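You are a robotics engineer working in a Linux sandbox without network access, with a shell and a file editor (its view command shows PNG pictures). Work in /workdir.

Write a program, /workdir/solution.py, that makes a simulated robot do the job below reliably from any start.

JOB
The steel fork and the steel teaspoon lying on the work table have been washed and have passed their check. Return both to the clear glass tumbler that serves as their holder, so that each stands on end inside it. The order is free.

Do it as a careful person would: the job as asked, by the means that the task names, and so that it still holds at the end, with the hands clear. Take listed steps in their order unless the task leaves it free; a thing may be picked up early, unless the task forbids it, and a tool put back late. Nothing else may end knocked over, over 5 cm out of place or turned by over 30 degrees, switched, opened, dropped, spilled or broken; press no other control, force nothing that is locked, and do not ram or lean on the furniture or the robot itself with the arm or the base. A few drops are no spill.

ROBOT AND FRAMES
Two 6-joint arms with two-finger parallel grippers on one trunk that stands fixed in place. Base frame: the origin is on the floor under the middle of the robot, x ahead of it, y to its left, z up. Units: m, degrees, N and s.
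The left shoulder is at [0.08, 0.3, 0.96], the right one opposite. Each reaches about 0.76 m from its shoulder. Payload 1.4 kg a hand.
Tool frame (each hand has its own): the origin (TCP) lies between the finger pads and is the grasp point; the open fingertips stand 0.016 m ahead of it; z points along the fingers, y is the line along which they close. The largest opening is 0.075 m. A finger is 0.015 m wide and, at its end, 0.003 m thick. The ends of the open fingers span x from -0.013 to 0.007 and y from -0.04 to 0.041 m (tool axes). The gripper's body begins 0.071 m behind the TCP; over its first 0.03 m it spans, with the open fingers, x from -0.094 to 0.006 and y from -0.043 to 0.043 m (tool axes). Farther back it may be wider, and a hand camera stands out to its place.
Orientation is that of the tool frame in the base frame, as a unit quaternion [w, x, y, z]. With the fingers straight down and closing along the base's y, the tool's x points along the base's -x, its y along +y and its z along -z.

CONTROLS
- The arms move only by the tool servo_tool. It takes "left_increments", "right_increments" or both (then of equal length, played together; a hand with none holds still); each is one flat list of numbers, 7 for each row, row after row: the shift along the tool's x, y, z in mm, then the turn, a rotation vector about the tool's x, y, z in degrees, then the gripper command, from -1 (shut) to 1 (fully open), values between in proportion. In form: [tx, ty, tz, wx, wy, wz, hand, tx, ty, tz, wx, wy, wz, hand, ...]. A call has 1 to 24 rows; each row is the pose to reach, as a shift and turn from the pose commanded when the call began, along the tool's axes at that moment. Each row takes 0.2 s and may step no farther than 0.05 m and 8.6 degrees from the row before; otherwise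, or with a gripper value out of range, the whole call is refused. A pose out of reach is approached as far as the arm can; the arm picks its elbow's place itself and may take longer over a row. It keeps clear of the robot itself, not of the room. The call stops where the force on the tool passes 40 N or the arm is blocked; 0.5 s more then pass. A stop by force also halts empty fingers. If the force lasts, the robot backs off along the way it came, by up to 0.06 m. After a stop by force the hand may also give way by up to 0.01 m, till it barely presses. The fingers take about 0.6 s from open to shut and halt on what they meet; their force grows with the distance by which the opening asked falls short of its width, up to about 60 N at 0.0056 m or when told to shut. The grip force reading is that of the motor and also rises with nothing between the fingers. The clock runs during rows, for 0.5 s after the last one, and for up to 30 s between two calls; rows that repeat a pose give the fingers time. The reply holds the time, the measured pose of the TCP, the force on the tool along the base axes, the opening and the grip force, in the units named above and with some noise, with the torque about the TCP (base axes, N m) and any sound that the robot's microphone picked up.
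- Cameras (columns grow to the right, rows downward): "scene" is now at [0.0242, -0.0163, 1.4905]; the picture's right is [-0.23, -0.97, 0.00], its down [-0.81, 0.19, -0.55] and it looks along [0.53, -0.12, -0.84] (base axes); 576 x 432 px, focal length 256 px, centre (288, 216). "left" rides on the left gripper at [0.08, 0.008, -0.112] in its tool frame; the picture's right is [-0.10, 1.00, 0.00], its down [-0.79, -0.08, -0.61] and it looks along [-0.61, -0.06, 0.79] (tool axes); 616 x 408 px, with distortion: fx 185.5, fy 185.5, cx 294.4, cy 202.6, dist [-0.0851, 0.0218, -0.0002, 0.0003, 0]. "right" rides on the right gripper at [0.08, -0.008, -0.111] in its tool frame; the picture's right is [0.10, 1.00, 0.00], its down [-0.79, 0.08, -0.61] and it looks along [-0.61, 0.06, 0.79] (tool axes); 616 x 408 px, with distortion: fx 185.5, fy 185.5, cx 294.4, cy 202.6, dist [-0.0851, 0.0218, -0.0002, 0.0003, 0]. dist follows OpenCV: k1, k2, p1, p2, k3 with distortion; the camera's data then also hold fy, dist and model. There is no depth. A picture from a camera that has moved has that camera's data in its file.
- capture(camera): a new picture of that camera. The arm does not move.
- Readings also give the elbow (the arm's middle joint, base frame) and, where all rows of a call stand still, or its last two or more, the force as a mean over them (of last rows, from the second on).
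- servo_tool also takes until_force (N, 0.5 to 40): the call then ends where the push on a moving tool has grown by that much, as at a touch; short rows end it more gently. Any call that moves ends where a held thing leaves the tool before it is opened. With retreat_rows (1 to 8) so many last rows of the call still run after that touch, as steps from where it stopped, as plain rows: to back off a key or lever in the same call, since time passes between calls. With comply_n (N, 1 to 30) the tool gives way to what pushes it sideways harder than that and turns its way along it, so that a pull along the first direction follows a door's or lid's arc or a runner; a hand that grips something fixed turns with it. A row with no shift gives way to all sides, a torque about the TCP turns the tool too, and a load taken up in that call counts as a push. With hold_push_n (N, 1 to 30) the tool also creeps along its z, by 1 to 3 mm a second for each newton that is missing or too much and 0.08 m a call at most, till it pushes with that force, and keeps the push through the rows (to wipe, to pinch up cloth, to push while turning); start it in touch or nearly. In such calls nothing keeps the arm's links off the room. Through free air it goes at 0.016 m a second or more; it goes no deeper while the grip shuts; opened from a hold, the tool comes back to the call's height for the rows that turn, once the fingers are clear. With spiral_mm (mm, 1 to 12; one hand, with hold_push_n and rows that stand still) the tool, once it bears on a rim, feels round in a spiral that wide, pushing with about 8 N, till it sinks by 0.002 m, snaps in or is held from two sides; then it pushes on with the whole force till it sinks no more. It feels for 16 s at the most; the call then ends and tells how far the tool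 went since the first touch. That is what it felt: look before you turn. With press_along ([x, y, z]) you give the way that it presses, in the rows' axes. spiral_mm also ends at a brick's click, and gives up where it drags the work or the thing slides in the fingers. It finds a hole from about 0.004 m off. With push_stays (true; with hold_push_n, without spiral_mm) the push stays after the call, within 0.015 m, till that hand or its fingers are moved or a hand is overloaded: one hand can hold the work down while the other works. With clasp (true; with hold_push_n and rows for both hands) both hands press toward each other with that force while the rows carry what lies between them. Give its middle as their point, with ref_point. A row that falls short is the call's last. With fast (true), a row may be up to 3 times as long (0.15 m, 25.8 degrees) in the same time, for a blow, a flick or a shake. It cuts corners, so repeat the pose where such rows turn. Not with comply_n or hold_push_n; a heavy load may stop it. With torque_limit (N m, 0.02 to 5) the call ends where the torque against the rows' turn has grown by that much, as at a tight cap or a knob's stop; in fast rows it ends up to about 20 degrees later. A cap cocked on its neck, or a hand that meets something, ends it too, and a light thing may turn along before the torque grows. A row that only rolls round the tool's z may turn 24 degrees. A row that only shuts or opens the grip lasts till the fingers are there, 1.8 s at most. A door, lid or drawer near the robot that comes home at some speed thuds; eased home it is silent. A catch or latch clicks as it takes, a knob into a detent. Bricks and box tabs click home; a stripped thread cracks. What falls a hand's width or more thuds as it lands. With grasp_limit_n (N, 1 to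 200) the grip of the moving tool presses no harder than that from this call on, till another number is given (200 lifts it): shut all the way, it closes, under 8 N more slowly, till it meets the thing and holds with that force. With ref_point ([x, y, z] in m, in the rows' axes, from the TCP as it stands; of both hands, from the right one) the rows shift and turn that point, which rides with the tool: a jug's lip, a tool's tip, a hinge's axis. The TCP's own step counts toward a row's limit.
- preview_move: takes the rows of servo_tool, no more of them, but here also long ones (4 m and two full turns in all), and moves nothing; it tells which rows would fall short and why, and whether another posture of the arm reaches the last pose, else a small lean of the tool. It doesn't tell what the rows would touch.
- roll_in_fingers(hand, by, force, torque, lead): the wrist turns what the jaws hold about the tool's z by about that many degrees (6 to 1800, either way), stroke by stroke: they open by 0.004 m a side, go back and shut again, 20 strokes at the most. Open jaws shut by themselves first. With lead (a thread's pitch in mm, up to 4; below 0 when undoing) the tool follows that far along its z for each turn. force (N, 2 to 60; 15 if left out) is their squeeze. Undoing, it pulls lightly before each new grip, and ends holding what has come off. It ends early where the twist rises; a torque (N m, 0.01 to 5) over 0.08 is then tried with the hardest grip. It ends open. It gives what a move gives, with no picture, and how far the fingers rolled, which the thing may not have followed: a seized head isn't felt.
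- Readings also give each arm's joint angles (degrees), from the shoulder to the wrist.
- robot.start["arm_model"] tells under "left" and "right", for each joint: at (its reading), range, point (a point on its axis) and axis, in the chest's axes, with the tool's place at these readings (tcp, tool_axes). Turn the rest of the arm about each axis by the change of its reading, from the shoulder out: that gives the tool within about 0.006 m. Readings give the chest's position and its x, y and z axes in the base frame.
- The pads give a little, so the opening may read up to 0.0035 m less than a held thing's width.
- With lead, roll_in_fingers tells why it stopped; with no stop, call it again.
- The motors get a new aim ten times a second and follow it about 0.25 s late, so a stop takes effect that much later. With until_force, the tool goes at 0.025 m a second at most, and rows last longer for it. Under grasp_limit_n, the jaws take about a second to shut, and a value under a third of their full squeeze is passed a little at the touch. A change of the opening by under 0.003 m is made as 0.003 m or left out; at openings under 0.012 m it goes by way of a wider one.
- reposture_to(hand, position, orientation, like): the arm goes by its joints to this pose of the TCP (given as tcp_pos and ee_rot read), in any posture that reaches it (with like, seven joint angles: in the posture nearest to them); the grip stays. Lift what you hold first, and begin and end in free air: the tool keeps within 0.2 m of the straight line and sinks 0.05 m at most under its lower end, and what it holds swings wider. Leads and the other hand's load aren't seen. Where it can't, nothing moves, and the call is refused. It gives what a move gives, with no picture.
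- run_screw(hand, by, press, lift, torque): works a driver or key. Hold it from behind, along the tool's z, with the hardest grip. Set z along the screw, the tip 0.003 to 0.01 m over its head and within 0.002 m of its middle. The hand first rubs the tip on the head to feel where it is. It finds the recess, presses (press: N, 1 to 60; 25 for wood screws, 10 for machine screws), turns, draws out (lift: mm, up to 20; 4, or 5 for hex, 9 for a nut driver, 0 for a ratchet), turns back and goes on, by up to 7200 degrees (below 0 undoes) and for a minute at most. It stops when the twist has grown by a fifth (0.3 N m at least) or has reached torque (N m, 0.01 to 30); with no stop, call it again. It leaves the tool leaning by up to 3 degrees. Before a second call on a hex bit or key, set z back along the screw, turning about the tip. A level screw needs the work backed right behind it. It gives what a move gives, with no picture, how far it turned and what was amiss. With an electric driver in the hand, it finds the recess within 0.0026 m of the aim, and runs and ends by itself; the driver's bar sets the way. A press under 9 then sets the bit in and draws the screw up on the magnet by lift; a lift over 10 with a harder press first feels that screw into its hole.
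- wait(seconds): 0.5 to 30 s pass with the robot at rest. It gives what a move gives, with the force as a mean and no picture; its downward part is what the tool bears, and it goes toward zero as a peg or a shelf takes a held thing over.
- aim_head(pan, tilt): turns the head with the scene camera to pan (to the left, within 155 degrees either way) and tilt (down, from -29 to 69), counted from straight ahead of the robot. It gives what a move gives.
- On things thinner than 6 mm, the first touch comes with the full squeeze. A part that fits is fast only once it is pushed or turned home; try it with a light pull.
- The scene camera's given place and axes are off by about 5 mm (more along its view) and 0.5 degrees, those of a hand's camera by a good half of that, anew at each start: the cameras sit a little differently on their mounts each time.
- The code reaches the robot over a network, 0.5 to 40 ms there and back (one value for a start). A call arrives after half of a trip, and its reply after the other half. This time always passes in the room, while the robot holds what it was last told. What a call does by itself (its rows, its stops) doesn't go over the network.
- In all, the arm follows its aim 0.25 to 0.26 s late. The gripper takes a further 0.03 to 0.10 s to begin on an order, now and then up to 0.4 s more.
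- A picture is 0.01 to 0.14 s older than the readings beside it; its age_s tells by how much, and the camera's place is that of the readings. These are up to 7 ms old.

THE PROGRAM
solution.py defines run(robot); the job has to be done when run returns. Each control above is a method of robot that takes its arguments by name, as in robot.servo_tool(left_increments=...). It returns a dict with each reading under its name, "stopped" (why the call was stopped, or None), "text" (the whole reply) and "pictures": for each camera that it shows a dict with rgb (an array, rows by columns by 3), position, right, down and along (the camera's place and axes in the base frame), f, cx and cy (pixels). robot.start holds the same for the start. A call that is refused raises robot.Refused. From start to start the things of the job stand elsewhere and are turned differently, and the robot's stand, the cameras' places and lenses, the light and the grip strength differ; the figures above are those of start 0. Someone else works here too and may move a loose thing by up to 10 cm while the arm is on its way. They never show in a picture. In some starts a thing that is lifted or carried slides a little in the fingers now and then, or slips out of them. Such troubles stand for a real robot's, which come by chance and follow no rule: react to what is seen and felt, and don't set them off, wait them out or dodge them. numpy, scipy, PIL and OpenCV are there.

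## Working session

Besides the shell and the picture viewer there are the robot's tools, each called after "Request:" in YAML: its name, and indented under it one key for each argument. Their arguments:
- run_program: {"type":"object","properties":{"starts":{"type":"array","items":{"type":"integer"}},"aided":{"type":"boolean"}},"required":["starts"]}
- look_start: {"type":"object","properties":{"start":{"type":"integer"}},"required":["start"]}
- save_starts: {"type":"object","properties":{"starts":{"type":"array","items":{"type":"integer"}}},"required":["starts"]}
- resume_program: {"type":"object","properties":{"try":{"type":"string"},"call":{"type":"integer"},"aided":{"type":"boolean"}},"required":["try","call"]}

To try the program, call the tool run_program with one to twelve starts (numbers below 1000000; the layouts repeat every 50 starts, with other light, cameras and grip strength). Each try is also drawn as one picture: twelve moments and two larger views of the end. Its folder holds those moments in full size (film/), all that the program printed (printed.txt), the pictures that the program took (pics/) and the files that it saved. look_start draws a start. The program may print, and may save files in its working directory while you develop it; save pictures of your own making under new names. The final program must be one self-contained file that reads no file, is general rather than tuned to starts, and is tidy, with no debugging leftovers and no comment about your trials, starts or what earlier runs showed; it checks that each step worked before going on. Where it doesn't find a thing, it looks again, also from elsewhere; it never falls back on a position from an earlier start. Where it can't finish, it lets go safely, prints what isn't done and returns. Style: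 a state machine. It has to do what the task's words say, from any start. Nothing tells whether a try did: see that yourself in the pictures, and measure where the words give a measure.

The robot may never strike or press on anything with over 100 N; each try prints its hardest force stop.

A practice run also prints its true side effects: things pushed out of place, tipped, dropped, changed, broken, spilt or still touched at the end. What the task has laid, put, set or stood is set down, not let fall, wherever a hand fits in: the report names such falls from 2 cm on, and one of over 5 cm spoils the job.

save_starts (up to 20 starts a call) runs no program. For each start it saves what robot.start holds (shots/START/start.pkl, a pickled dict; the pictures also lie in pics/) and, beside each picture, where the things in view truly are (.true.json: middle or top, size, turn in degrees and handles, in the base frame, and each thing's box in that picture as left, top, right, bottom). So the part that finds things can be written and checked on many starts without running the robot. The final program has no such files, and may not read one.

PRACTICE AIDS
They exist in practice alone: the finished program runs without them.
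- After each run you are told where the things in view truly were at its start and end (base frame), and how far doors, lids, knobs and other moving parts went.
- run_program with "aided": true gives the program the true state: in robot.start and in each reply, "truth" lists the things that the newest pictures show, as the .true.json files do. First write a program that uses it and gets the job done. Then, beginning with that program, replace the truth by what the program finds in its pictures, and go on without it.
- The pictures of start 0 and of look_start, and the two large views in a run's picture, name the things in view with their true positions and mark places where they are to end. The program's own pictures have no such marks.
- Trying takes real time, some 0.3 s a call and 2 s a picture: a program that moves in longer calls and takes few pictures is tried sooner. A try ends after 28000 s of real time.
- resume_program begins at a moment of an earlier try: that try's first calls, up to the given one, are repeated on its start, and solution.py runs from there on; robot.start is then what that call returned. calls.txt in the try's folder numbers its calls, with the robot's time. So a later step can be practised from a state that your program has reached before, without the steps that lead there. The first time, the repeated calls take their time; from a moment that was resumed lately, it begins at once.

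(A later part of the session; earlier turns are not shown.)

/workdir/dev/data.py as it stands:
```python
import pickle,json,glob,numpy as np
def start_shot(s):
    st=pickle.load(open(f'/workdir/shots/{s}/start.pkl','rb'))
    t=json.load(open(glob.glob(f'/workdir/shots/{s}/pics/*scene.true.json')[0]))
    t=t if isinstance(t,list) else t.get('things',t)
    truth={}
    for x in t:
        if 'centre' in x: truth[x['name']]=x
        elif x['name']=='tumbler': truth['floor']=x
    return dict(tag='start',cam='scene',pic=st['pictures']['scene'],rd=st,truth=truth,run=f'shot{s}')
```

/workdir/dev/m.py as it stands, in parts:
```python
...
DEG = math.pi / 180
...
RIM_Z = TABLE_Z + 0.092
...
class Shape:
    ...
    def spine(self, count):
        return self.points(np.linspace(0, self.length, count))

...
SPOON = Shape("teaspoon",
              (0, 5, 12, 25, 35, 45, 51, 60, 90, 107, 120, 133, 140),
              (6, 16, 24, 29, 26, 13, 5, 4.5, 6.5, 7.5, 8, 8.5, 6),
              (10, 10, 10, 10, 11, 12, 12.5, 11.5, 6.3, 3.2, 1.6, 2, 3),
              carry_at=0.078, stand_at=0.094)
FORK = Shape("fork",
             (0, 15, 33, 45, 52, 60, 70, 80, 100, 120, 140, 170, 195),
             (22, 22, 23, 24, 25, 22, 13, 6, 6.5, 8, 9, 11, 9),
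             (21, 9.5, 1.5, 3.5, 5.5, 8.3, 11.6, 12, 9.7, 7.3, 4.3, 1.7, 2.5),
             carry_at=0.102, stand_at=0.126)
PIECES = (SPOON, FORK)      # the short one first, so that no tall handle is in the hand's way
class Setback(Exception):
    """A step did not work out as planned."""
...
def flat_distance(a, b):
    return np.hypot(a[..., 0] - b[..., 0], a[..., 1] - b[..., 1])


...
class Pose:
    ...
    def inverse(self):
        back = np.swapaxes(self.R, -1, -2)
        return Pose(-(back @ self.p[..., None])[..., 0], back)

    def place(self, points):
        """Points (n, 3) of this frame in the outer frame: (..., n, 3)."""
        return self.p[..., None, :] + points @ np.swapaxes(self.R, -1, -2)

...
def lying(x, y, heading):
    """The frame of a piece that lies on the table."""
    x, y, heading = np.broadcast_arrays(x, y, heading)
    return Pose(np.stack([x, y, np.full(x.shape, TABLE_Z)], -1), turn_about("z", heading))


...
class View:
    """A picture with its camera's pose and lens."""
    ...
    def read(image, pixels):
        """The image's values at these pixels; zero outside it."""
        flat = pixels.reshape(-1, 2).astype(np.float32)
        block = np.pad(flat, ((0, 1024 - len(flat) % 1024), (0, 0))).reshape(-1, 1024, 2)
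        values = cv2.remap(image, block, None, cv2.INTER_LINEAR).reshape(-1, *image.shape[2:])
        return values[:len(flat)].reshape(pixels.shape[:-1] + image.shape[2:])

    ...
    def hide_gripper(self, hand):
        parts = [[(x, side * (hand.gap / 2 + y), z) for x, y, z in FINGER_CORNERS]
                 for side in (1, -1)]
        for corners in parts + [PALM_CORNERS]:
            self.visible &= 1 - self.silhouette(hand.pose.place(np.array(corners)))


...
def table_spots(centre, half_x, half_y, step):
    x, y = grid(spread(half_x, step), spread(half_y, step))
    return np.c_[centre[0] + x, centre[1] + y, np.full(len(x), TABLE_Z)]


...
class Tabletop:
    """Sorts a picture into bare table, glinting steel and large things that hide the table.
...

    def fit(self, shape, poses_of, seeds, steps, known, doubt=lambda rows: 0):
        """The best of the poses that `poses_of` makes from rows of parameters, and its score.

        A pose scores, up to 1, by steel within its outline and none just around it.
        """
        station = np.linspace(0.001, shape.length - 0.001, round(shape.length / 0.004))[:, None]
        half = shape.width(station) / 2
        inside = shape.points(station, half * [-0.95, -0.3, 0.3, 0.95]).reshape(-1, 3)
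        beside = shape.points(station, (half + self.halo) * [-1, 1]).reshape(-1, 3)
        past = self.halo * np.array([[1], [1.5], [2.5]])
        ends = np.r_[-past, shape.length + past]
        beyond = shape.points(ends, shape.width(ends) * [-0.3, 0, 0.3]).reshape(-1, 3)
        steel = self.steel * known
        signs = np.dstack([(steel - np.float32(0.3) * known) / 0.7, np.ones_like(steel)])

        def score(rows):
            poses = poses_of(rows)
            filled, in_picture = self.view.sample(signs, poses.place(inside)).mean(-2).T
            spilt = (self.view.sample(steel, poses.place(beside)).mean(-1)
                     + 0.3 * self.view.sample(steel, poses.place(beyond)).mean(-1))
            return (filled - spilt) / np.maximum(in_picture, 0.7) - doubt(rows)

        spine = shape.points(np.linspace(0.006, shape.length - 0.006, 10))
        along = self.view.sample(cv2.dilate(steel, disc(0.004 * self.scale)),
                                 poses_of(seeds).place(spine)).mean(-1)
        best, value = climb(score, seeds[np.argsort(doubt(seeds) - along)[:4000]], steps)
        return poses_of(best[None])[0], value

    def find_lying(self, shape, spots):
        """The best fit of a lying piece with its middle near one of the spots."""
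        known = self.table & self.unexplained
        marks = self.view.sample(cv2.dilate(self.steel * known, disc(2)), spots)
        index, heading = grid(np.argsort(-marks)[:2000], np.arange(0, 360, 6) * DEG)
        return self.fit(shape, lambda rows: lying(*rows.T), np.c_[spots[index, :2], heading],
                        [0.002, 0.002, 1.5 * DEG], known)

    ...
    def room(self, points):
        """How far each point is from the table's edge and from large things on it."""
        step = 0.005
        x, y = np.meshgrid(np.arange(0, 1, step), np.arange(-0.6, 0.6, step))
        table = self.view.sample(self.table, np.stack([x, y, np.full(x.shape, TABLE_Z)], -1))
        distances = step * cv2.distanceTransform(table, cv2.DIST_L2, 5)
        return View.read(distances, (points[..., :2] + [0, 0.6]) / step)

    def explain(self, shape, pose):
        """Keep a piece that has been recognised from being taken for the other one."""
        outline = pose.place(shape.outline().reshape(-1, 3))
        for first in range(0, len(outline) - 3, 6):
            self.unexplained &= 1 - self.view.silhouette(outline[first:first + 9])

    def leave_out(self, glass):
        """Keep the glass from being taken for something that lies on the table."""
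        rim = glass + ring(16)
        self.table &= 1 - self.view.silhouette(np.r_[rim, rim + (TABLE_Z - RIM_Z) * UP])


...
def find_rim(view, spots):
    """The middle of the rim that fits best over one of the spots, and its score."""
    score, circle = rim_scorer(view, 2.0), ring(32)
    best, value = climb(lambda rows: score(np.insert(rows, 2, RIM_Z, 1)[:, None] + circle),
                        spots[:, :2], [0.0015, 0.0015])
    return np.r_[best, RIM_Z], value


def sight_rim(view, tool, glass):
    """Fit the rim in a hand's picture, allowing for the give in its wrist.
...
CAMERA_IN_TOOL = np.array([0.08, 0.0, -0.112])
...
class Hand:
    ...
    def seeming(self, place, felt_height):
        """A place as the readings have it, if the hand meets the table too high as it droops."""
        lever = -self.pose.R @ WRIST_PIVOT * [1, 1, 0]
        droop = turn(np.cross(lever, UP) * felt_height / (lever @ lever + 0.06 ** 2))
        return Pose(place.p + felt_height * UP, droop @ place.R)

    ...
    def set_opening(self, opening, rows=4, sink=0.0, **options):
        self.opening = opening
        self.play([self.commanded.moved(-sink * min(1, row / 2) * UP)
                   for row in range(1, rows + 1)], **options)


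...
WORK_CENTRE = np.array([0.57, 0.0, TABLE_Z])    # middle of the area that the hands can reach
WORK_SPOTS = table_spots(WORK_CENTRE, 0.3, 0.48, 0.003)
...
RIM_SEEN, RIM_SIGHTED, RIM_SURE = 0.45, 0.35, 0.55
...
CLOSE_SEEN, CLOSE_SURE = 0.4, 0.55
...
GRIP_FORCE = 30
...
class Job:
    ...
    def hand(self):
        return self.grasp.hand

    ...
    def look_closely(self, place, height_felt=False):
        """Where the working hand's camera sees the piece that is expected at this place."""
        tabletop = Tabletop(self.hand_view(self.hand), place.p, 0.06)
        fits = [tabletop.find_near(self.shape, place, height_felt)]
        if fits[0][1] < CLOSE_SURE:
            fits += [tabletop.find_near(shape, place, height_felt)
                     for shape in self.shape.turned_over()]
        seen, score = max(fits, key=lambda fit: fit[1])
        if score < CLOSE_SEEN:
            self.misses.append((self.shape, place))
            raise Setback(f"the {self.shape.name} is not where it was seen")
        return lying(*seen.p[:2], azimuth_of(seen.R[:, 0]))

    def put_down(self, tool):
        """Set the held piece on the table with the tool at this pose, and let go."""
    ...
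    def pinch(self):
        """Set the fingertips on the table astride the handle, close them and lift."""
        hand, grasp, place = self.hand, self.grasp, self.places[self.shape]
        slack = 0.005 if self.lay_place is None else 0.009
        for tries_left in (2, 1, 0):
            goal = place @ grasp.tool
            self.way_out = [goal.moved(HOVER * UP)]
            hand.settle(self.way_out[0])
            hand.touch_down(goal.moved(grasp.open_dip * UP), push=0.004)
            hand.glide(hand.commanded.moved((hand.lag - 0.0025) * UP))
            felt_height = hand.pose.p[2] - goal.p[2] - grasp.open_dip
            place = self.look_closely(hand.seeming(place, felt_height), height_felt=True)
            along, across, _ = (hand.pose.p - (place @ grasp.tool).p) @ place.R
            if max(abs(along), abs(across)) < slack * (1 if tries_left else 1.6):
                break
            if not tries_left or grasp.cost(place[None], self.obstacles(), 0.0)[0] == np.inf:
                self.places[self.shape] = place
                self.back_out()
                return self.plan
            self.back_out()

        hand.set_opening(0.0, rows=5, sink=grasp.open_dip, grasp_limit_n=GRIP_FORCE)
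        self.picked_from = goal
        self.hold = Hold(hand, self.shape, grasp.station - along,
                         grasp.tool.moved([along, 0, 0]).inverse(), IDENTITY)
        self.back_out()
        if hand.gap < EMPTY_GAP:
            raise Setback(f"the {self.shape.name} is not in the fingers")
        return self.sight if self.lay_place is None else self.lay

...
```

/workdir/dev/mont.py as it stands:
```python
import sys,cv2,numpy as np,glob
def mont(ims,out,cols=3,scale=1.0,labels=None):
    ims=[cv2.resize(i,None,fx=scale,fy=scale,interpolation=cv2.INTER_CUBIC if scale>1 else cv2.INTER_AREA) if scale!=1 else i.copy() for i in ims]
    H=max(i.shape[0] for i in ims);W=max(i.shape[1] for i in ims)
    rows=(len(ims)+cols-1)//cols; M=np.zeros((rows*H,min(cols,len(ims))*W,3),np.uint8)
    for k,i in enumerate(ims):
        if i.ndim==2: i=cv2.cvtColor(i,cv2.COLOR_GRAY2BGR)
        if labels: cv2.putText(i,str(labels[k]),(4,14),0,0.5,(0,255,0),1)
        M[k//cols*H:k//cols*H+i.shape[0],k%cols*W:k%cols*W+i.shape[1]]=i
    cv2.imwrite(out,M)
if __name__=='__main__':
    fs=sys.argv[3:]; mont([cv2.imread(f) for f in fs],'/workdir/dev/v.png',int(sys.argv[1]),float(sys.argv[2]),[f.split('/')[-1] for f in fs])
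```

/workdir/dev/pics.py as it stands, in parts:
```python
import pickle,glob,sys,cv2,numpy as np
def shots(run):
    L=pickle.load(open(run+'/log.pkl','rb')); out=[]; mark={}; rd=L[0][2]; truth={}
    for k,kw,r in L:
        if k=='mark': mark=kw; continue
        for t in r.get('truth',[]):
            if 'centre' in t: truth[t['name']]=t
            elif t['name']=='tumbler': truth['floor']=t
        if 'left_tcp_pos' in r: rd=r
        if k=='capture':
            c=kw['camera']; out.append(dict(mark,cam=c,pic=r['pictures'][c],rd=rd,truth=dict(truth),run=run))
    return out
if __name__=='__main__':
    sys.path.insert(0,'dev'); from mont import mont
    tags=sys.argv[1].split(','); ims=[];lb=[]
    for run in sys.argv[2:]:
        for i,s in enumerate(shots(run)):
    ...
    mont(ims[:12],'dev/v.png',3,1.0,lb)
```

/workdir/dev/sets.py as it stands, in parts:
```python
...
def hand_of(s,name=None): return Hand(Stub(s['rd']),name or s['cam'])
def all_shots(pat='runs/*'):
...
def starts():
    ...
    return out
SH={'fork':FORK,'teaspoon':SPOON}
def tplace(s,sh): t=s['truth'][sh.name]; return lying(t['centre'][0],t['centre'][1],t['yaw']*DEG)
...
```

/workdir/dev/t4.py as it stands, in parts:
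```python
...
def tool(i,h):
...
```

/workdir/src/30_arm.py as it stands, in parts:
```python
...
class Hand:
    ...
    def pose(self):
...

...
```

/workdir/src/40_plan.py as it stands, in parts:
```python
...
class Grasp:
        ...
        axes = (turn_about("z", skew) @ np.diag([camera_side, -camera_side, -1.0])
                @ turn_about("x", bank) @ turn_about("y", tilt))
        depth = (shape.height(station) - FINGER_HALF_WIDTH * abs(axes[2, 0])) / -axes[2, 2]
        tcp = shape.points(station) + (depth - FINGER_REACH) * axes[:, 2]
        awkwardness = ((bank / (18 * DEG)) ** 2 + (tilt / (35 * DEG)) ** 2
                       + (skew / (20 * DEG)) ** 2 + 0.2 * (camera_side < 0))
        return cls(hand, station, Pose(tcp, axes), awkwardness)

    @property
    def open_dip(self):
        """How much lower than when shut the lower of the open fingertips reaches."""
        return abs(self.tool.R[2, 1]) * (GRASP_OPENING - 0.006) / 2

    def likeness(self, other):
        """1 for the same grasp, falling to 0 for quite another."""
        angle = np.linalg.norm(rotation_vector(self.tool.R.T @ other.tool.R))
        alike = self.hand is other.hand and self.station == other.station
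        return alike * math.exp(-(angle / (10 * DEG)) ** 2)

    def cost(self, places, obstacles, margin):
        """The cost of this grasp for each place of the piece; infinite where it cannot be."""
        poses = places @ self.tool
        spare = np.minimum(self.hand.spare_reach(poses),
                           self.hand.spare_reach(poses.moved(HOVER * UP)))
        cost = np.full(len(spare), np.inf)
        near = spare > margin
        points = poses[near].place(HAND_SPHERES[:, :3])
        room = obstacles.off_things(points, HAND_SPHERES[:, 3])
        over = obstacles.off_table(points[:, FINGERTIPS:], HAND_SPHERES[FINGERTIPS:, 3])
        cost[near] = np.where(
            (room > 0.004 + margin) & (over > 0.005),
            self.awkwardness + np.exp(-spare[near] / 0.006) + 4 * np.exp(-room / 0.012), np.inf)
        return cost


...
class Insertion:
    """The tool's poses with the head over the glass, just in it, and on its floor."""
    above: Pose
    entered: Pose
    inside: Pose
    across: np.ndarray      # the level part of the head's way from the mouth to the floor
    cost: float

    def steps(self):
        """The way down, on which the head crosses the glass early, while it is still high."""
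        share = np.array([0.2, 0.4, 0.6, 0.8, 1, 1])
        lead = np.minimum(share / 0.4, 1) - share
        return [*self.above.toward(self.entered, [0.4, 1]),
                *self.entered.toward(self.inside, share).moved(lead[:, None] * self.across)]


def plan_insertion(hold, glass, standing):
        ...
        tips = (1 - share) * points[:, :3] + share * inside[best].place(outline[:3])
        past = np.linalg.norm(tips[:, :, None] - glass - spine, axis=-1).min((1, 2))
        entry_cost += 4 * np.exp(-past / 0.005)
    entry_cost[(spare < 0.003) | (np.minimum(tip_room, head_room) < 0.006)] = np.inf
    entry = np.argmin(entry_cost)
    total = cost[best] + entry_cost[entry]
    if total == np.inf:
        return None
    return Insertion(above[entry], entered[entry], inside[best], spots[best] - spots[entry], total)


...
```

```bash
cd /workdir && awk '/^survey call 159/,0' runs/040_start240/trace.txt | grep -E "find_lying tea|^scout|^survey|look (left|right)|find_near tea|^pinch|SETB" | cut -c1-100 | head -40; grep -h "find_lying" runs/0{2[2-7],31,39,40}*/trace.txt | python -c "
import sys,re,numpy as np
E=[]
for l in sys.stdin:
    m=re.search(r'find_lying (\w+) (\S+) at \[(.*?)\].*err \[(.*?)\].* z \[(\S+), (\S+)\]',l)
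    if m: E.append((m[1]=='fork',float(m[2]),np.linalg.norm([float(v) for v in m[4].split()][:2]),*[float(v) for v in m[3].split()][:2],float(m[6])))
E=np.array(E); np.set_printoptions(precision=2,suppress=True,linewidth=160)
for f in (0,1):
    q=E[E[:,0]==f]; print('true',np.sort(q[q[:,2]<25,1])[:16], (q[:,2]<25).sum())
    w=q[(q[:,2]>25)&((q[:,3]>0.7)|(abs(q[:,4])>0.38))]; print('false far',np.sort(w[:,1])[-14:])
"
```

```text
survey call 159 t 317   
      find_lying teaspoon 0.68 at [0.435 0.304 0.907] hd 2 err [-204  258    0] yaw -88.0 tilt 0 z [
      find_lying teaspoon 0.12 at [0.615 0.312 0.907] hd -88 err [-24 266   0] yaw -88.0 tilt 0 z [0
scout call 163 t 329   
    look left call 165 
      find_lying teaspoon 0.44 at [ 0.728 -0.443  0.907] hd 116 err [  89 -489    0] yaw -88.0 tilt 
    look right call 169 
      find_near teaspoon 0.08 at [ 0.764 -0.444  0.914] hd 124 err [ 125 -490    7] yaw -88.0 tilt 0
      find_near teaspoon/down 0.13 at [ 0.757 -0.402  0.911] hd 107 err [ 118 -448    4] yaw -88.0 t
      find_near teaspoon/edge 0.15 at [ 0.741 -0.431  0.919] hd 129 err [ 102 -477   12] yaw -88.0 t
      find_near teaspoon/edge 0.15 at [ 0.754 -0.435  0.911] hd 127 err [ 115 -481    4] yaw -88.0 t
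  SETBACK Setback('the teaspoon is not where it was seen')
survey call 169 t 351   
      find_lying teaspoon 0.59 at [0.438 0.304 0.907] hd 2 err [-201  258    0] yaw -88.0 tilt 0 z [
      find_lying teaspoon 0.13 at [0.614 0.311 0.907] hd -87 err [-25 266   0] yaw -88.0 tilt 0 z [0
scout call 173 t 361   
    look left call 175 
      find_lying teaspoon 0.43 at [ 0.72  -0.434  0.907] hd 116 err [  81 -480    0] yaw -88.0 tilt 
    look right call 178 
      find_near teaspoon 0.34 at [ 0.72  -0.479  0.93 ] hd 135 err [  81 -525   23] yaw -88.0 tilt 0
      find_near teaspoon/down 0.23 at [ 0.72  -0.462  0.929] hd 119 err [  81 -508   22] yaw -88.0 t
      find_near teaspoon/edge 0.42 at [ 0.717 -0.474  0.932] hd 131 err [  78 -520   25] yaw -88.0 t
      find_near teaspoon/edge 0.15 at [ 0.696 -0.444  0.932] hd 128 err [  57 -490   25] yaw -88.0 t
    look right call 180 
      find_near teaspoon 0.40 at [ 0.755 -0.456  0.933] hd 144 err [ 116 -502   26] yaw -88.0 tilt 0
      find_near teaspoon/down 0.39 at [ 0.749 -0.453  0.934] hd 145 err [ 110 -499   27] yaw -88.0 t
      find_near teaspoon/edge 0.56 at [ 0.733 -0.442  0.936] hd 142 err [  94 -488   29] yaw -88.0 t
      find_near teaspoon/edge 0.31 at [ 0.726 -0.505  0.919] hd 140 err [  87 -551   12] yaw -88.0 t
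    look right call 182 
      find_near teaspoon 0.27 at [ 0.734 -0.431  0.929] hd 151 err [  95 -477   22] yaw -88.0 tilt 0
      find_near teaspoon/down 0.28 at [ 0.763 -0.41   0.923] hd 161 err [ 124 -456   16] yaw -88.0 t
      find_near teaspoon/edge 0.41 at [ 0.745 -0.418  0.93 ] hd 147 err [ 106 -464   23] yaw -88.0 t
      find_near teaspoon/edge 0.16 at [ 0.743 -0.429  0.911] hd 135 err [ 104 -475    4] yaw -88.0 t
  SETBACK Setback('no hand can get at the teaspoon')
survey call 182 t 402   
      find_lying teaspoon 0.66 at [0.436 0.304 0.907] hd 2 err [-203  258    0] yaw -88.0 tilt 0 z [
      find_lying teaspoon 0.15 at [0.614 0.312 0.907] hd -87 err [-25 266   0] yaw -88.0 tilt 0 z [0
scout call 186 t 418   
    look left call 188 
      find_lying teaspoon 0.47 at [ 0.72  -0.436  0.907] hd 115 err [  81 -482    0] yaw -88.0 tilt 
true [0.44 0.57 0.57 0.58 0.58 0.58 0.59 0.64 0.64 0.64 0.64 0.65 0.65 0.67 0.67 0.67] 195
false far [0.41 0.41 0.41 0.42 0.43 0.43 0.44 0.44 0.45 0.46 0.47 0.47 0.47 0.49]
true [0.46 0.46 0.46 0.47 0.47 0.56 0.56 0.56 0.57 0.57 0.57 0.57 0.57 0.58 0.58 0.58] 408
false far [0.3  0.3  0.3  0.3  0.31 0.31 0.31 0.33 0.34 0.34 0.34 0.35 0.35 0.37]
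```

```bash
cd /workdir/dev && cat > t53.py <<'P'
from sets import *
import multiprocessing as mp
def work(run):
    out=[]; n=0
    for s in all_shots(run):
        if s['tag'] not in('survey','scout') or 'floor' not in s['truth']: continue
        n+=1
        if s['tag']=='survey' and n>4: continue
        v=View(s['pic']); g=np.r_[s['truth']['floor']['top'][:2],RIM_Z]
        if s['cam']=='scene':
            rim,sc=find_rim(v,table_spots(g,0.03,0.03,0.003)); T=Tabletop(v,WORK_CENTRE,0.15)
        else:
            H=hand_of(s); v.hide_gripper(H); give,rim,sc=sight_rim(v,H.pose,g)
            if sc<RIM_SIGHTED: continue
            v.pose=H.pose@give@H.pose.inverse()@v.pose; T=Tabletop(v,rim,0.2)
        table=T.table.copy(); T.leave_out(rim); t2=T.table
        for k in range(3):
            p,sc=T.find_lying(SPOON if k else FORK,WORK_SPOTS); sh=SPOON if k else FORK
            d=min([flat_distance(p.p,np.array(s['truth'][n]['centre'])) for n in SH if n in s['truth']]+[1])
            T.table=table; room=T.room(p.place(sh.spine(7))); T.table=t2
            out.append((s['id'],s['cam'],sh.name,round(sc,2),d<0.05,p.p[:2].round(2),room.min().round(3),np.median(room).round(3),room.max().round(3))); T.explain(sh,p)
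    return out
if __name__=='__main__':
    runs=[r[9:] for r in sorted(glob.glob('/workdir/runs/02[457]*')+glob.glob('/workdir/runs/03[19]*')+glob.glob('/workdir/runs/040*'))]
    with mp.Pool(2) as p: R=sum(p.map(work,runs,1),[])
    pickle.dump(R,open('res_53.pkl','wb'))
    T=[r for r in R if r[4] and r[3]>0.4]; F=[r for r in R if not r[4] and r[3]>0.38]
    print(len(T),len(F))
    for r in sorted(T,key=lambda r:r[7])[:12]: print('T',*r)
    for r in sorted(F,key=lambda r:-r[3])[:22]: print('F',*r)
P
time python t53.py
```

```text
291 53
T 040s240:21 right fork 0.59 True [0.63 0.01] 0.0 0.007 0.068
T 039s225:0 scene teaspoon 0.77 True [ 0.34 -0.15] 0.018 0.031 0.044
T 031s214:0 scene fork 0.69 True [0.35 0.23] 0.0 0.037 0.101
T 031s214:6 scene fork 0.69 True [0.35 0.23] 0.0 0.039 0.102
T 031s214:11 scene fork 0.69 True [0.35 0.23] 0.0 0.039 0.103
T 031s214:17 scene fork 0.7 True [0.35 0.23] 0.0 0.039 0.103
T 031s216:0 scene teaspoon 0.81 True [ 0.44 -0.22] 0.015 0.04 0.063
T 024s64:8 scene fork 0.75 True [0.35 0.24] 0.0 0.041 0.117
T 039s233:0 scene fork 0.65 True [0.56 0.18] 0.015 0.042 0.105
T 024s64:1 scene fork 0.76 True [0.35 0.25] 0.0 0.043 0.119
T 039s233:5 scene fork 0.66 True [0.56 0.18] 0.014 0.043 0.106
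T 025s133:0 scene fork 0.69 True [0.56 0.19] 0.015 0.045 0.107
F 024s50:17 scene fork 0.7 False [ 0.87 -0.2 ] 0.072 0.082 0.098
F 040s239:13 scene fork 0.68 False [0.85 0.08] 0.132 0.145 0.152
F 024s73:14 scene fork 0.62 False [ 0.84 -0.16] 0.009 0.02 0.063
F 025s138:10 scene fork 0.57 False [0.88 0.01] 0.106 0.134 0.158
F 040s238:12 scene teaspoon 0.57 False [0.83 0.05] 0.051 0.065 0.077
F 024s88:14 scene fork 0.54 False [0.87 0.02] 0.093 0.103 0.109
F 040s238:12 scene fork 0.54 False [ 0.88 -0.  ] 0.101 0.119 0.139
F 040s240:21 right teaspoon 0.54 False [0.39 0.29] 0.0 0.038 0.104
F 031s213:15 scene fork 0.52 False [0.83 0.16] 0.049 0.057 0.058
F 031s219:14 scene fork 0.5 False [0.77 0.02] 0.141 0.156 0.175
F 024s73:9 scene teaspoon 0.48 False [ 0.79 -0.07] 0.111 0.117 0.121
F 031s221:10 scene teaspoon 0.48 False [ 0.73 -0.06] 0.157 0.162 0.176
F 024s64:14 scene fork 0.47 False [0.75 0.11] 0.0 0.033 0.072
F 024s73:14 scene teaspoon 0.47 False [ 0.79 -0.07] 0.112 0.117 0.121
F 040s240:37 left teaspoon 0.47 False [ 0.71 -0.43] 0.0 0.005 0.009
F 039s226:10 scene teaspoon 0.46 False [0.75 0.18] 0.032 0.038 0.048
F 040s240:44 left teaspoon 0.46 False [ 0.7  -0.43] 0.0 0.001 0.01
F 025s145:11 scene fork 0.45 False [ 0.88 -0.05] 0.135 0.141 0.178
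F 025s145:11 scene teaspoon 0.45 False [ 0.86 -0.01] 0.153 0.174 0.201
F 031s217:8 scene teaspoon 0.45 False [0.88 0.44] 0.002 0.011 0.024
F 031s219:14 scene teaspoon 0.45 False [0.71 0.06] 0.109 0.114 0.119
F 040s240:29 left teaspoon 0.45 False [ 0.73 -0.45] 0.0 0.003 0.008
real	1m31.710s
user	2m47.458s
sys	0m11.092s
```

```bash
cd /workdir && python - <<'P'
def sub(f,a,b):
    t=open(f).read(); assert t.count(a)==1,(f,a); open(f,'w').write(t.replace(a,b))
sub('src/20_vision.py','''        """The best fit of a lying piece with its middle near one of the spots."""
''','''        """The best fit of a lying piece with its middle near one of the spots."""
        def doubt(rows):        # what lies amid other things is likely to be one of them
            return 0.15 * (self.room(lying(*rows.T).place(shape.spine(3))).max(-1) < 0.03)

''')
sub('src/20_vision.py',"[0.002, 0.002, 1.5 * DEG], known)","[0.002, 0.002, 1.5 * DEG], known, doubt)")
sub('src/20_vision.py',"seeds, steps, known, doubt=lambda rows: 0):","seeds, steps, known, doubt):")
sub('src/20_vision.py',"A pose scores, up to 1, by steel within its outline and none just around it.","A pose scores, up to 1, by steel within its outline and none around it, less its `doubt`.")
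sub('src/40_plan.py','''    def likeness(self, other):
''','''    @property
    def sees_edge_on(self):
        """Whether the camera comes too low to make out the piece between the fingers."""
        return self.tool.place(CAMERA_IN_TOOL[None])[0, 2] < 0.048

    def likeness(self, other):
''')
sub('src/40_plan.py','''        cost[near] = np.where(
            (room > 0.004 + margin) & (over > 0.005),
            self.awkwardness + np.exp(-spare[near] / 0.006) + 4 * np.exp(-room / 0.012), np.inf)
        return cost
''','''        cost[near] = np.where((room > 0.004 + margin) & (over > 0.005),
                              np.exp(-spare[near] / 0.006) + 4 * np.exp(-room / 0.012), np.inf)
        return cost + self.awkwardness + self.sees_edge_on
''')
sub('src/40_plan.py','''    across: np.ndarray      # the level part of the head's way from the mouth to the floor
''','''    across: np.ndarray      # the head's level shift that takes it off another piece's handle
''')
sub('src/40_plan.py','''    return Insertion(above[entry], entered[entry], inside[best], spots[best] - spots[entry], total)
''','''    across = spots[best] - spots[entry] if standing else np.zeros(3)
    return Insertion(above[entry], entered[entry], inside[best], across, total)
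''')
sub('src/40_plan.py','''"""The way down, on which the head crosses the glass early, while it is still high."""''','''"""The way down; the shift `across` comes early, while the head is still high."""''')
sub('src/50_job.py','''            raise Setback(f"the {self.shape.name} is not where it was seen")
''','''            raise Setback(f"the {self.shape.name} is not where it was seen")
        if score > CLOSE_SURE:
            self.misses = []
''')
sub('src/50_job.py','''            felt_height = hand.pose.p[2] - goal.p[2] - grasp.open_dip
            place = self.look_closely(hand.seeming(place, felt_height), height_felt=True)
''','''            if not grasp.sees_edge_on:
                felt_height = hand.pose.p[2] - goal.p[2] - grasp.open_dip
                place = self.look_closely(hand.seeming(place, felt_height), height_felt=True)
''')
sub('src/50_job.py','''        hand.set_opening(0.0, rows=5, sink=grasp.open_dip, grasp_limit_n=GRIP_FORCE)
''','''        sink = 2.3 * grasp.open_dip     # enough to overcome the joints' friction
        hand.set_opening(0.0, rows=5, sink=sink, grasp_limit_n=GRIP_FORCE)
''')
P
sh dev/mk.sh; awk 'length>100' dev/m.py; cd dev; cat > t54.py <<'P'
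from sets import *
import time
for s in starts()[:50:1]:
    v=View(s['pic']); T=Tabletop(v,WORK_CENTRE,0.15); t=time.time()
    r=[T.find_lying(sh,WORK_SPOTS) for sh in PIECES]
    e=[round(1000*flat_distance(p.p,tplace(s,sh).p)) if sh.name in s['truth'] else -1 for (p,_),sh in zip(r,PIECES)]
    if max(e)>20 or min(x[1] for x in r)<0.55: print(s['id'],e,[round(x[1],2) for x in r],round(time.time()-t,1))
P
python t54.py | tail -15
```

```text
shot0 [242, 14] [np.float64(0.54), np.float64(0.79)] 0.6
shot3 [397, 8] [np.float64(0.51), np.float64(0.75)] 0.5
shot7 [9, 13] [np.float64(0.81), np.float64(0.5)] 0.5
shot20 [6, 420] [np.float64(0.82), np.float64(0.53)] 0.6
shot22 [207, 8] [np.float64(0.53), np.float64(0.79)] 0.6
shot28 [216, 4] [np.float64(0.57), np.float64(0.83)] 0.6
shot33 [462, 8] [np.float64(0.55), np.float64(0.73)] 0.6
shot43 [488, 4] [np.float64(0.62), np.float64(0.77)] 0.6
shot46 [4, 371] [np.float64(0.85), np.float64(0.46)] 0.6
shot49 [16, 502] [np.float64(0.7), np.float64(0.47)] 0.6
```

Request:
run_program:
  starts: [236,240,290,340,390,286,278,246,247,248]
  aided: true

```text
start 236: the program ran to its end; ended at 178 s after 88 calls; force stops 0; side effects: none; picture: runs/043_start236/film.png
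truly, at the start (base frame, m): fork middle [0.535, 0.141, 0.911], turned 45.0 degrees; tumbler top [0.783, -0.016, 0.912], turned -98.0 degrees; teaspoon middle [0.588, -0.132, 0.907], turned -31.0 degrees; utensil drawer middle [0.606, -0.5, 0.768], slid to 0.0 (shut 0.0, open 0.34); cutlery drawer middle [0.606, 0.077, 0.768], slid to 0.0 (shut 0.0, open 0.34)
truly, at the end (base frame, m): fork middle [0.803, -0.03, 0.99], turned 146.0 degrees; tumbler top [0.777, -0.013, 0.912], turned -98.0 degrees; teaspoon middle [0.804, -0.024, 0.976], turned -153.0 degrees
truly, parts that move: utensil drawer slides from 0 (shut) to 340 (open) mm: 0 at the start, 0 to 0 on the way, 0 at the end; cutlery drawer slides from 0 (shut) to 340 (open) mm: 0 at the start, 0 to 0 on the way, 0 at the end; wire clamp lever turns from 0 (shut) to 155 (open) degrees: -0 at the start, -0 to -0 on the way, -0 at the end; wooden jar lid turns from 0 (shut) to 125 (open) degrees: -0 at the start, -0 to -0 on the way, -0 at the end
The teaspoon stands in the glass.
The fork stands in the glass.

start 240: the program ran to its end; ended at 209 s after 120 calls; force stops 0; side effects: none; picture: runs/043_start240/film.png
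truly, at the start (base frame, m): fork middle [0.441, 0.306, 0.911], turned 3.0 degrees; tumbler top [0.646, 0.183, 0.912], turned -47.0 degrees; teaspoon middle [0.629, 0.044, 0.907], turned -79.0 degrees; utensil drawer middle [0.556, -0.4, 0.768], slid to 0.0 (shut 0.0, open 0.34)
truly, at the end (base frame, m): fork middle [0.674, 0.184, 0.995], turned 171.0 degrees; teaspoon middle [0.667, 0.169, 0.973], turned -164.0 degrees; utensil drawer middle [0.556, -0.4, 0.768], slid to 0.0 (shut 0.0, open 0.34)
truly, parts that move: utensil drawer slides from 0 (shut) to 340 (open) mm: 0 at the start, 0 to 0 on the way, 0 at the end; cutlery drawer slides from 0 (shut) to 340 (open) mm: 0 at the start, 0 to 0 on the way, 0 at the end; wire clamp lever turns from 0 (shut) to 155 (open) degrees: -0 at the start, -0 to -0 on the way, -0 at the end; wooden jar lid turns from 0 (shut) to 125 (open) degrees: -0 at the start, -0 to -0 on the way, -0 at the end; wire clamp bow slides from 0 (shut) to 9 (open) mm: 1.5 at the start, 1.5 to 1.5 on the way, 1.5 at the end
The teaspoon stands in the glass.
The fork stands in the glass.

start 290: the program ran to its end; ended at 254 s after 141 calls; force stops 0; side effects: none; picture: runs/043_start290/film.png
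truly, at the start (base frame, m): fork middle [0.441, 0.306, 0.911], turned 3.0 degrees; tumbler top [0.646, 0.183, 0.912], turned -47.0 degrees; teaspoon middle [0.629, 0.044, 0.907], turned -79.0 degrees; utensil drawer middle [0.556, -0.4, 0.768], slid to 0.0 (shut 0.0, open 0.34)
truly, at the end (base frame, m): fork middle [0.675, 0.172, 0.99], turned 162.0 degrees; tumbler top [0.646, 0.183, 0.912], turned -47.0 degrees; teaspoon middle [0.675, 0.179, 0.975], turned -137.0 degrees; utensil drawer middle [0.556, -0.4, 0.768], slid to 0.0 (shut 0.0, open 0.34)
truly, parts that move: utensil drawer slides from 0 (shut) to 340 (open) mm: 0 at the start, 0 to 0 on the way, 0 at the end; cutlery drawer slides from 0 (shut) to 340 (open) mm: 0 at the start, 0 to 0 on the way, 0 at the end; wire clamp lever turns from 0 (shut) to 155 (open) degrees: -0 at the start, -0 to -0 on the way, -0 at the end; wooden jar lid turns from 0 (shut) to 125 (open) degrees: -0 at the start, -0 to -0 on the way, -0 at the end; wire clamp bow slides from 0 (shut) to 9 (open) mm: 1.5 at the start, 1.5 to 1.5 on the way, 1.5 at the end
The teaspoon stands in the glass.
The fork stands in the glass.

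start 340: the program ran to its end; ended at 238 s after 126 calls; force stops 0; side effects: none; picture: runs/043_start340/film.png
truly, at the start (base frame, m): fork middle [0.441, 0.306, 0.911], turned 3.0 degrees; tumbler top [0.646, 0.183, 0.912], turned -47.0 degrees; teaspoon middle [0.629, 0.044, 0.907], turned -79.0 degrees; utensil drawer middle [0.556, -0.4, 0.768], slid to 0.0 (shut 0.0, open 0.34)
truly, at the end (base frame, m): fork middle [0.674, 0.177, 0.992], turned 167.0 degrees; tumbler top [0.646, 0.183, 0.912], turned -47.0 degrees; teaspoon middle [0.674, 0.179, 0.975], turned 123.0 degrees; utensil drawer middle [0.556, -0.4, 0.768], slid to 0.0 (shut 0.0, open 0.34)
truly, parts that move: utensil drawer slides from 0 (shut) to 340 (open) mm: 0 at the start, 0 to 0 on the way, 0 at the end; cutlery drawer slides from 0 (shut) to 340 (open) mm: 0 at the start, 0 to 0 on the way, 0 at the end; wire clamp lever turns from 0 (shut) to 155 (open) degrees: -0 at the start, -0 to -0 on the way, -0 at the end; wooden jar lid turns from 0 (shut) to 125 (open) degrees: -0 at the start, -0 to -0 on the way, -0 at the end; wire clamp bow slides from 0 (shut) to 9 (open) mm: 1.5 at the start, 1.5 to 1.5 on the way, 1.5 at the end; wire clamp loop turns from 0 (shut) to 235 (open) degrees: -0.3 at the start, -0.3 to -0.3 on the way, -0.3 at the end
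The teaspoon stands in the glass.
The fork stands in the glass.

start 390: the program ran to its end; ended at 213 s after 118 calls; force stops 0; side effects: none; picture: runs/043_start390/film.png
truly, at the start (base frame, m): fork middle [0.441, 0.306, 0.911], turned 3.0 degrees; tumbler top [0.646, 0.183, 0.912], turned -47.0 degrees; teaspoon middle [0.629, 0.044, 0.907], turned -79.0 degrees; utensil drawer middle [0.556, -0.4, 0.768], slid to 0.0 (shut 0.0, open 0.34)
truly, at the end (base frame, m): fork middle [0.676, 0.176, 0.99], turned 167.0 degrees; tumbler top [0.646, 0.183, 0.912], turned -47.0 degrees; teaspoon middle [0.67, 0.168, 0.975], turned 97.0 degrees; utensil drawer middle [0.556, -0.4, 0.768], slid to 0.0 (shut 0.0, open 0.34)
truly, parts that move: utensil drawer slides from 0 (shut) to 340 (open) mm: 0 at the start, 0 to 0 on the way, 0 at the end; cutlery drawer slides from 0 (shut) to 340 (open) mm: 0 at the start, 0 to 0 on the way, 0 at the end; wooden jar lid turns from 0 (shut) to 125 (open) degrees: -0 at the start, -0 to -0 on the way, -0 at the end; wire clamp bow slides from 0 (shut) to 9 (open) mm: 1.5 at the start, 1.5 to 1.5 on the way, 1.5 at the end; wire clamp lever turns from 0 (shut) to 155 (open) degrees: -0 at the start, -0 to -0 on the way, -0 at the end; wire clamp loop turns from 0 (shut) to 235 (open) degrees: -0.3 at the start, -0.3 to -0.3 on the way, -0.3 at the end
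The teaspoon stands in the glass.
The fork stands in the glass.

start 286: the program ran to its end; ended at 176 s after 87 calls; force stops 0; side effects: none; picture: runs/043_start286/film.png
truly, at the start (base frame, m): fork middle [0.535, 0.141, 0.911], turned 45.0 degrees; tumbler top [0.783, -0.016, 0.912], turned -98.0 degrees; teaspoon middle [0.588, -0.132, 0.907], turned -31.0 degrees; utensil drawer middle [0.606, -0.5, 0.768], slid to 0.0 (shut 0.0, open 0.34); cutlery drawer middle [0.606, 0.077, 0.768], slid to 0.0 (shut 0.0, open 0.34)
truly, at the end (base frame, m): fork middle [0.804, -0.036, 0.99], turned 138.0 degrees; tumbler top [0.782, -0.015, 0.912], turned -97.0 degrees; teaspoon middle [0.806, -0.031, 0.975], turned -164.0 degrees
truly, parts that move: utensil drawer slides from 0 (shut) to 340 (open) mm: 0 at the start, 0 to 0 on the way, 0 at the end; cutlery drawer slides from 0 (shut) to 340 (open) mm: 0 at the start, 0 to 0 on the way, 0 at the end; wire clamp lever turns from 0 (shut) to 155 (open) degrees: -0 at the start, -0 to -0 on the way, -0 at the end; wooden jar lid turns from 0 (shut) to 125 (open) degrees: -0 at the start, -0 to -0 on the way, -0 at the end
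The teaspoon stands in the glass.
The fork stands in the glass.

start 278: the program ran to its end; ended at 189 s after 96 calls; force stops 0; side effects: none; picture: runs/043_start278/film.png
truly, at the start (base frame, m): fork middle [0.489, -0.1, 0.911], turned -86.0 degrees; tumbler top [0.818, -0.214, 0.912], turned 22.0 degrees; teaspoon middle [0.449, -0.286, 0.907], turned -177.0 degrees; cutlery drawer middle [0.606, -0.073, 0.768], slid to 0.0 (shut 0.0, open 0.34)
truly, at the end (base frame, m): fork middle [0.841, -0.204, 0.994], turned -158.0 degrees; tumbler top [0.818, -0.214, 0.912], turned 22.0 degrees; teaspoon middle [0.844, -0.206, 0.976], turned -153.0 degrees
truly, parts that move: cutlery drawer slides from 0 (shut) to 340 (open) mm: 0 at the start, 0 to 0 on the way, 0 at the end; utensil drawer slides from 0 (shut) to 340 (open) mm: 0 at the start, 0 to 0 on the way, 0 at the end; wire clamp lever turns from 0 (shut) to 155 (open) degrees: -0 at the start, -0 to -0 on the way, -0 at the end; wire clamp bow slides from 0 (shut) to 9 (open) mm: 1.5 at the start, 1.5 to 1.5 on the way, 1.5 at the end; wooden jar lid turns from 0 (shut) to 125 (open) degrees: -0 at the start, -0 to -0 on the way, -0 at the end
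Setback in step 'sight': the fork cannot be stood in the glass from this grasp
The teaspoon stands in the glass.
The fork stands in the glass.

start 246: the program ran to its end; ended at 361 s after 194 calls; force stops 0; side effects: none; picture: runs/043_start246/film.png
truly, at the start (base frame, m): fork middle [0.426, 0.204, 0.911], turned 151.0 degrees; tumbler top [0.696, -0.045, 0.912], turned -13.0 degrees; teaspoon middle [0.542, -0.152, 0.907], turned -150.0 degrees; cutlery drawer middle [0.556, 0.077, 0.768], slid to 0.0 (shut 0.0, open 0.34); utensil drawer middle [0.556, -0.5, 0.768], slid to 0.0 (shut 0.0, open 0.34); tumbler middle [0.696, -0.045, 0.946], turned -13.0 degrees
truly, at the end (base frame, m): fork middle [0.734, -0.072, 0.996], turned -167.0 degrees; tumbler top [0.705, -0.071, 0.912], turned -20.0 degrees; teaspoon middle [0.726, -0.059, 0.972], turned 163.0 degrees; utensil drawer middle [0.556, -0.5, 0.768], slid to 0.0 (shut 0.0, open 0.34)
truly, parts that move: cutlery drawer slides from 0 (shut) to 340 (open) mm: 0 at the start, 0 to 0 on the way, 0 at the end; utensil drawer slides from 0 (shut) to 340 (open) mm: 0 at the start, 0 to 0 on the way, 0 at the end; wire clamp lever turns from 0 (shut) to 155 (open) degrees: -0 at the start, -0 to -0 on the way, -0 at the end; wooden jar lid turns from 0 (shut) to 125 (open) degrees: -0 at the start, -0 to -0 on the way, -0 at the end; wire clamp loop turns from 0 (shut) to 235 (open) degrees: -0.3 at the start, -0.3 to -0.3 on the way, -0.3 at the end; wire clamp bow slides from 0 (shut) to 9 (open) mm: 1.5 at the start, 1.5 to 1.5 on the way, 1.5 at the end
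Setback in step 'sight': the right hand was stopped: stopped in row 10 (right hand): the held thing left the tool; the commanded pose is now the measured one
Setback in step 'sight': the left hand was stopped: stopped in row 10 (left hand): the held thing left the tool; the commanded pose is now the measured one
Setback in step 'lay': the left hand was stopped: stopped in row 7 (left hand): the held thing left the tool; the commanded pose is now the measured one
The teaspoon stands in the glass.
The fork stands in the glass.

start 247: the program ran to its end; ended at 164 s after 88 calls; force stops 0; side effects: none; picture: runs/043_start247/film.png
truly, at the start (base frame, m): fork middle [0.486, 0.065, 0.911], turned -159.0 degrees; tumbler top [0.719, 0.055, 0.912], turned -174.0 degrees; teaspoon middle [0.593, -0.069, 0.907], turned -165.0 degrees; cutlery drawer middle [0.506, 0.127, 0.768], slid to 0.0 (shut 0.0, open 0.34); utensil drawer middle [0.506, -0.45, 0.768], slid to 0.0 (shut 0.0, open 0.34)
truly, at the end (base frame, m): fork middle [0.747, 0.043, 0.99], turned 156.0 degrees; tumbler top [0.719, 0.055, 0.912], turned -174.0 degrees; teaspoon middle [0.746, 0.048, 0.975], turned -142.0 degrees; utensil drawer middle [0.506, -0.45, 0.768], slid to 0.0 (shut 0.0, open 0.34)
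truly, parts that move: cutlery drawer slides from 0 (shut) to 340 (open) mm: 0 at the start, 0 to 0 on the way, 0 at the end; utensil drawer slides from 0 (shut) to 340 (open) mm: 0 at the start, 0 to 0 on the way, 0 at the end; wire clamp lever turns from 0 (shut) to 155 (open) degrees: -0 at the start, -0 to -0 on the way, -0 at the end; wire clamp bow slides from 0 (shut) to 9 (open) mm: 1.5 at the start, 1.5 to 1.5 on the way, 1.5 at the end; wooden jar lid turns from 0 (shut) to 125 (open) degrees: -0 at the start, -0 to -0 on the way, -0 at the end; wire clamp loop turns from 0 (shut) to 235 (open) degrees: -0.3 at the start, -0.3 to -0.3 on the way, -0.3 at the end
The teaspoon stands in the glass.
The fork stands in the glass.

start 248: the program ran to its end; ended at 203 s after 107 calls; force stops 0; side effects: none; picture: runs/043_start248/film.png
truly, at the start (base frame, m): fork middle [0.482, 0.06, 0.911], turned 135.0 degrees; tumbler top [0.755, -0.004, 0.912], turned -174.0 degrees; teaspoon middle [0.555, -0.105, 0.907], turned 3.0 degrees; cutlery drawer middle [0.556, 0.077, 0.768], slid to 0.0 (shut 0.0, open 0.34); utensil drawer middle [0.556, -0.5, 0.768], slid to 0.0 (shut 0.0, open 0.34)
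truly, at the end (base frame, m): fork middle [0.784, -0.015, 0.99], turned 158.0 degrees; tumbler top [0.755, -0.004, 0.912], turned -174.0 degrees; teaspoon middle [0.785, -0.005, 0.976], turned -135.0 degrees; utensil drawer middle [0.556, -0.5, 0.768], slid to 0.0 (shut 0.0, open 0.34)
truly, parts that move: cutlery drawer slides from 0 (shut) to 340 (open) mm: 0 at the start, 0 to 0 on the way, 0 at the end; utensil drawer slides from 0 (shut) to 340 (open) mm: 0 at the start, 0 to 0 on the way, 0 at the end; wire clamp lever turns from 0 (shut) to 155 (open) degrees: -0 at the start, -0 to -0 on the way, -0 at the end; wooden jar lid turns from 0 (shut) to 125 (open) degrees: -0 at the start, -0 to -0 on the way, -0 at the end; wire clamp bow slides from 0 (shut) to 9 (open) mm: 1.5 at the start, 1.5 to 1.5 on the way, 1.5 at the end; wire clamp loop turns from 0 (shut) to 235 (open) degrees: -0.3 at the start, -0.3 to -0.3 on the way, -0.3 at the end
The teaspoon stands in the glass.
The fork stands in the glass.
```

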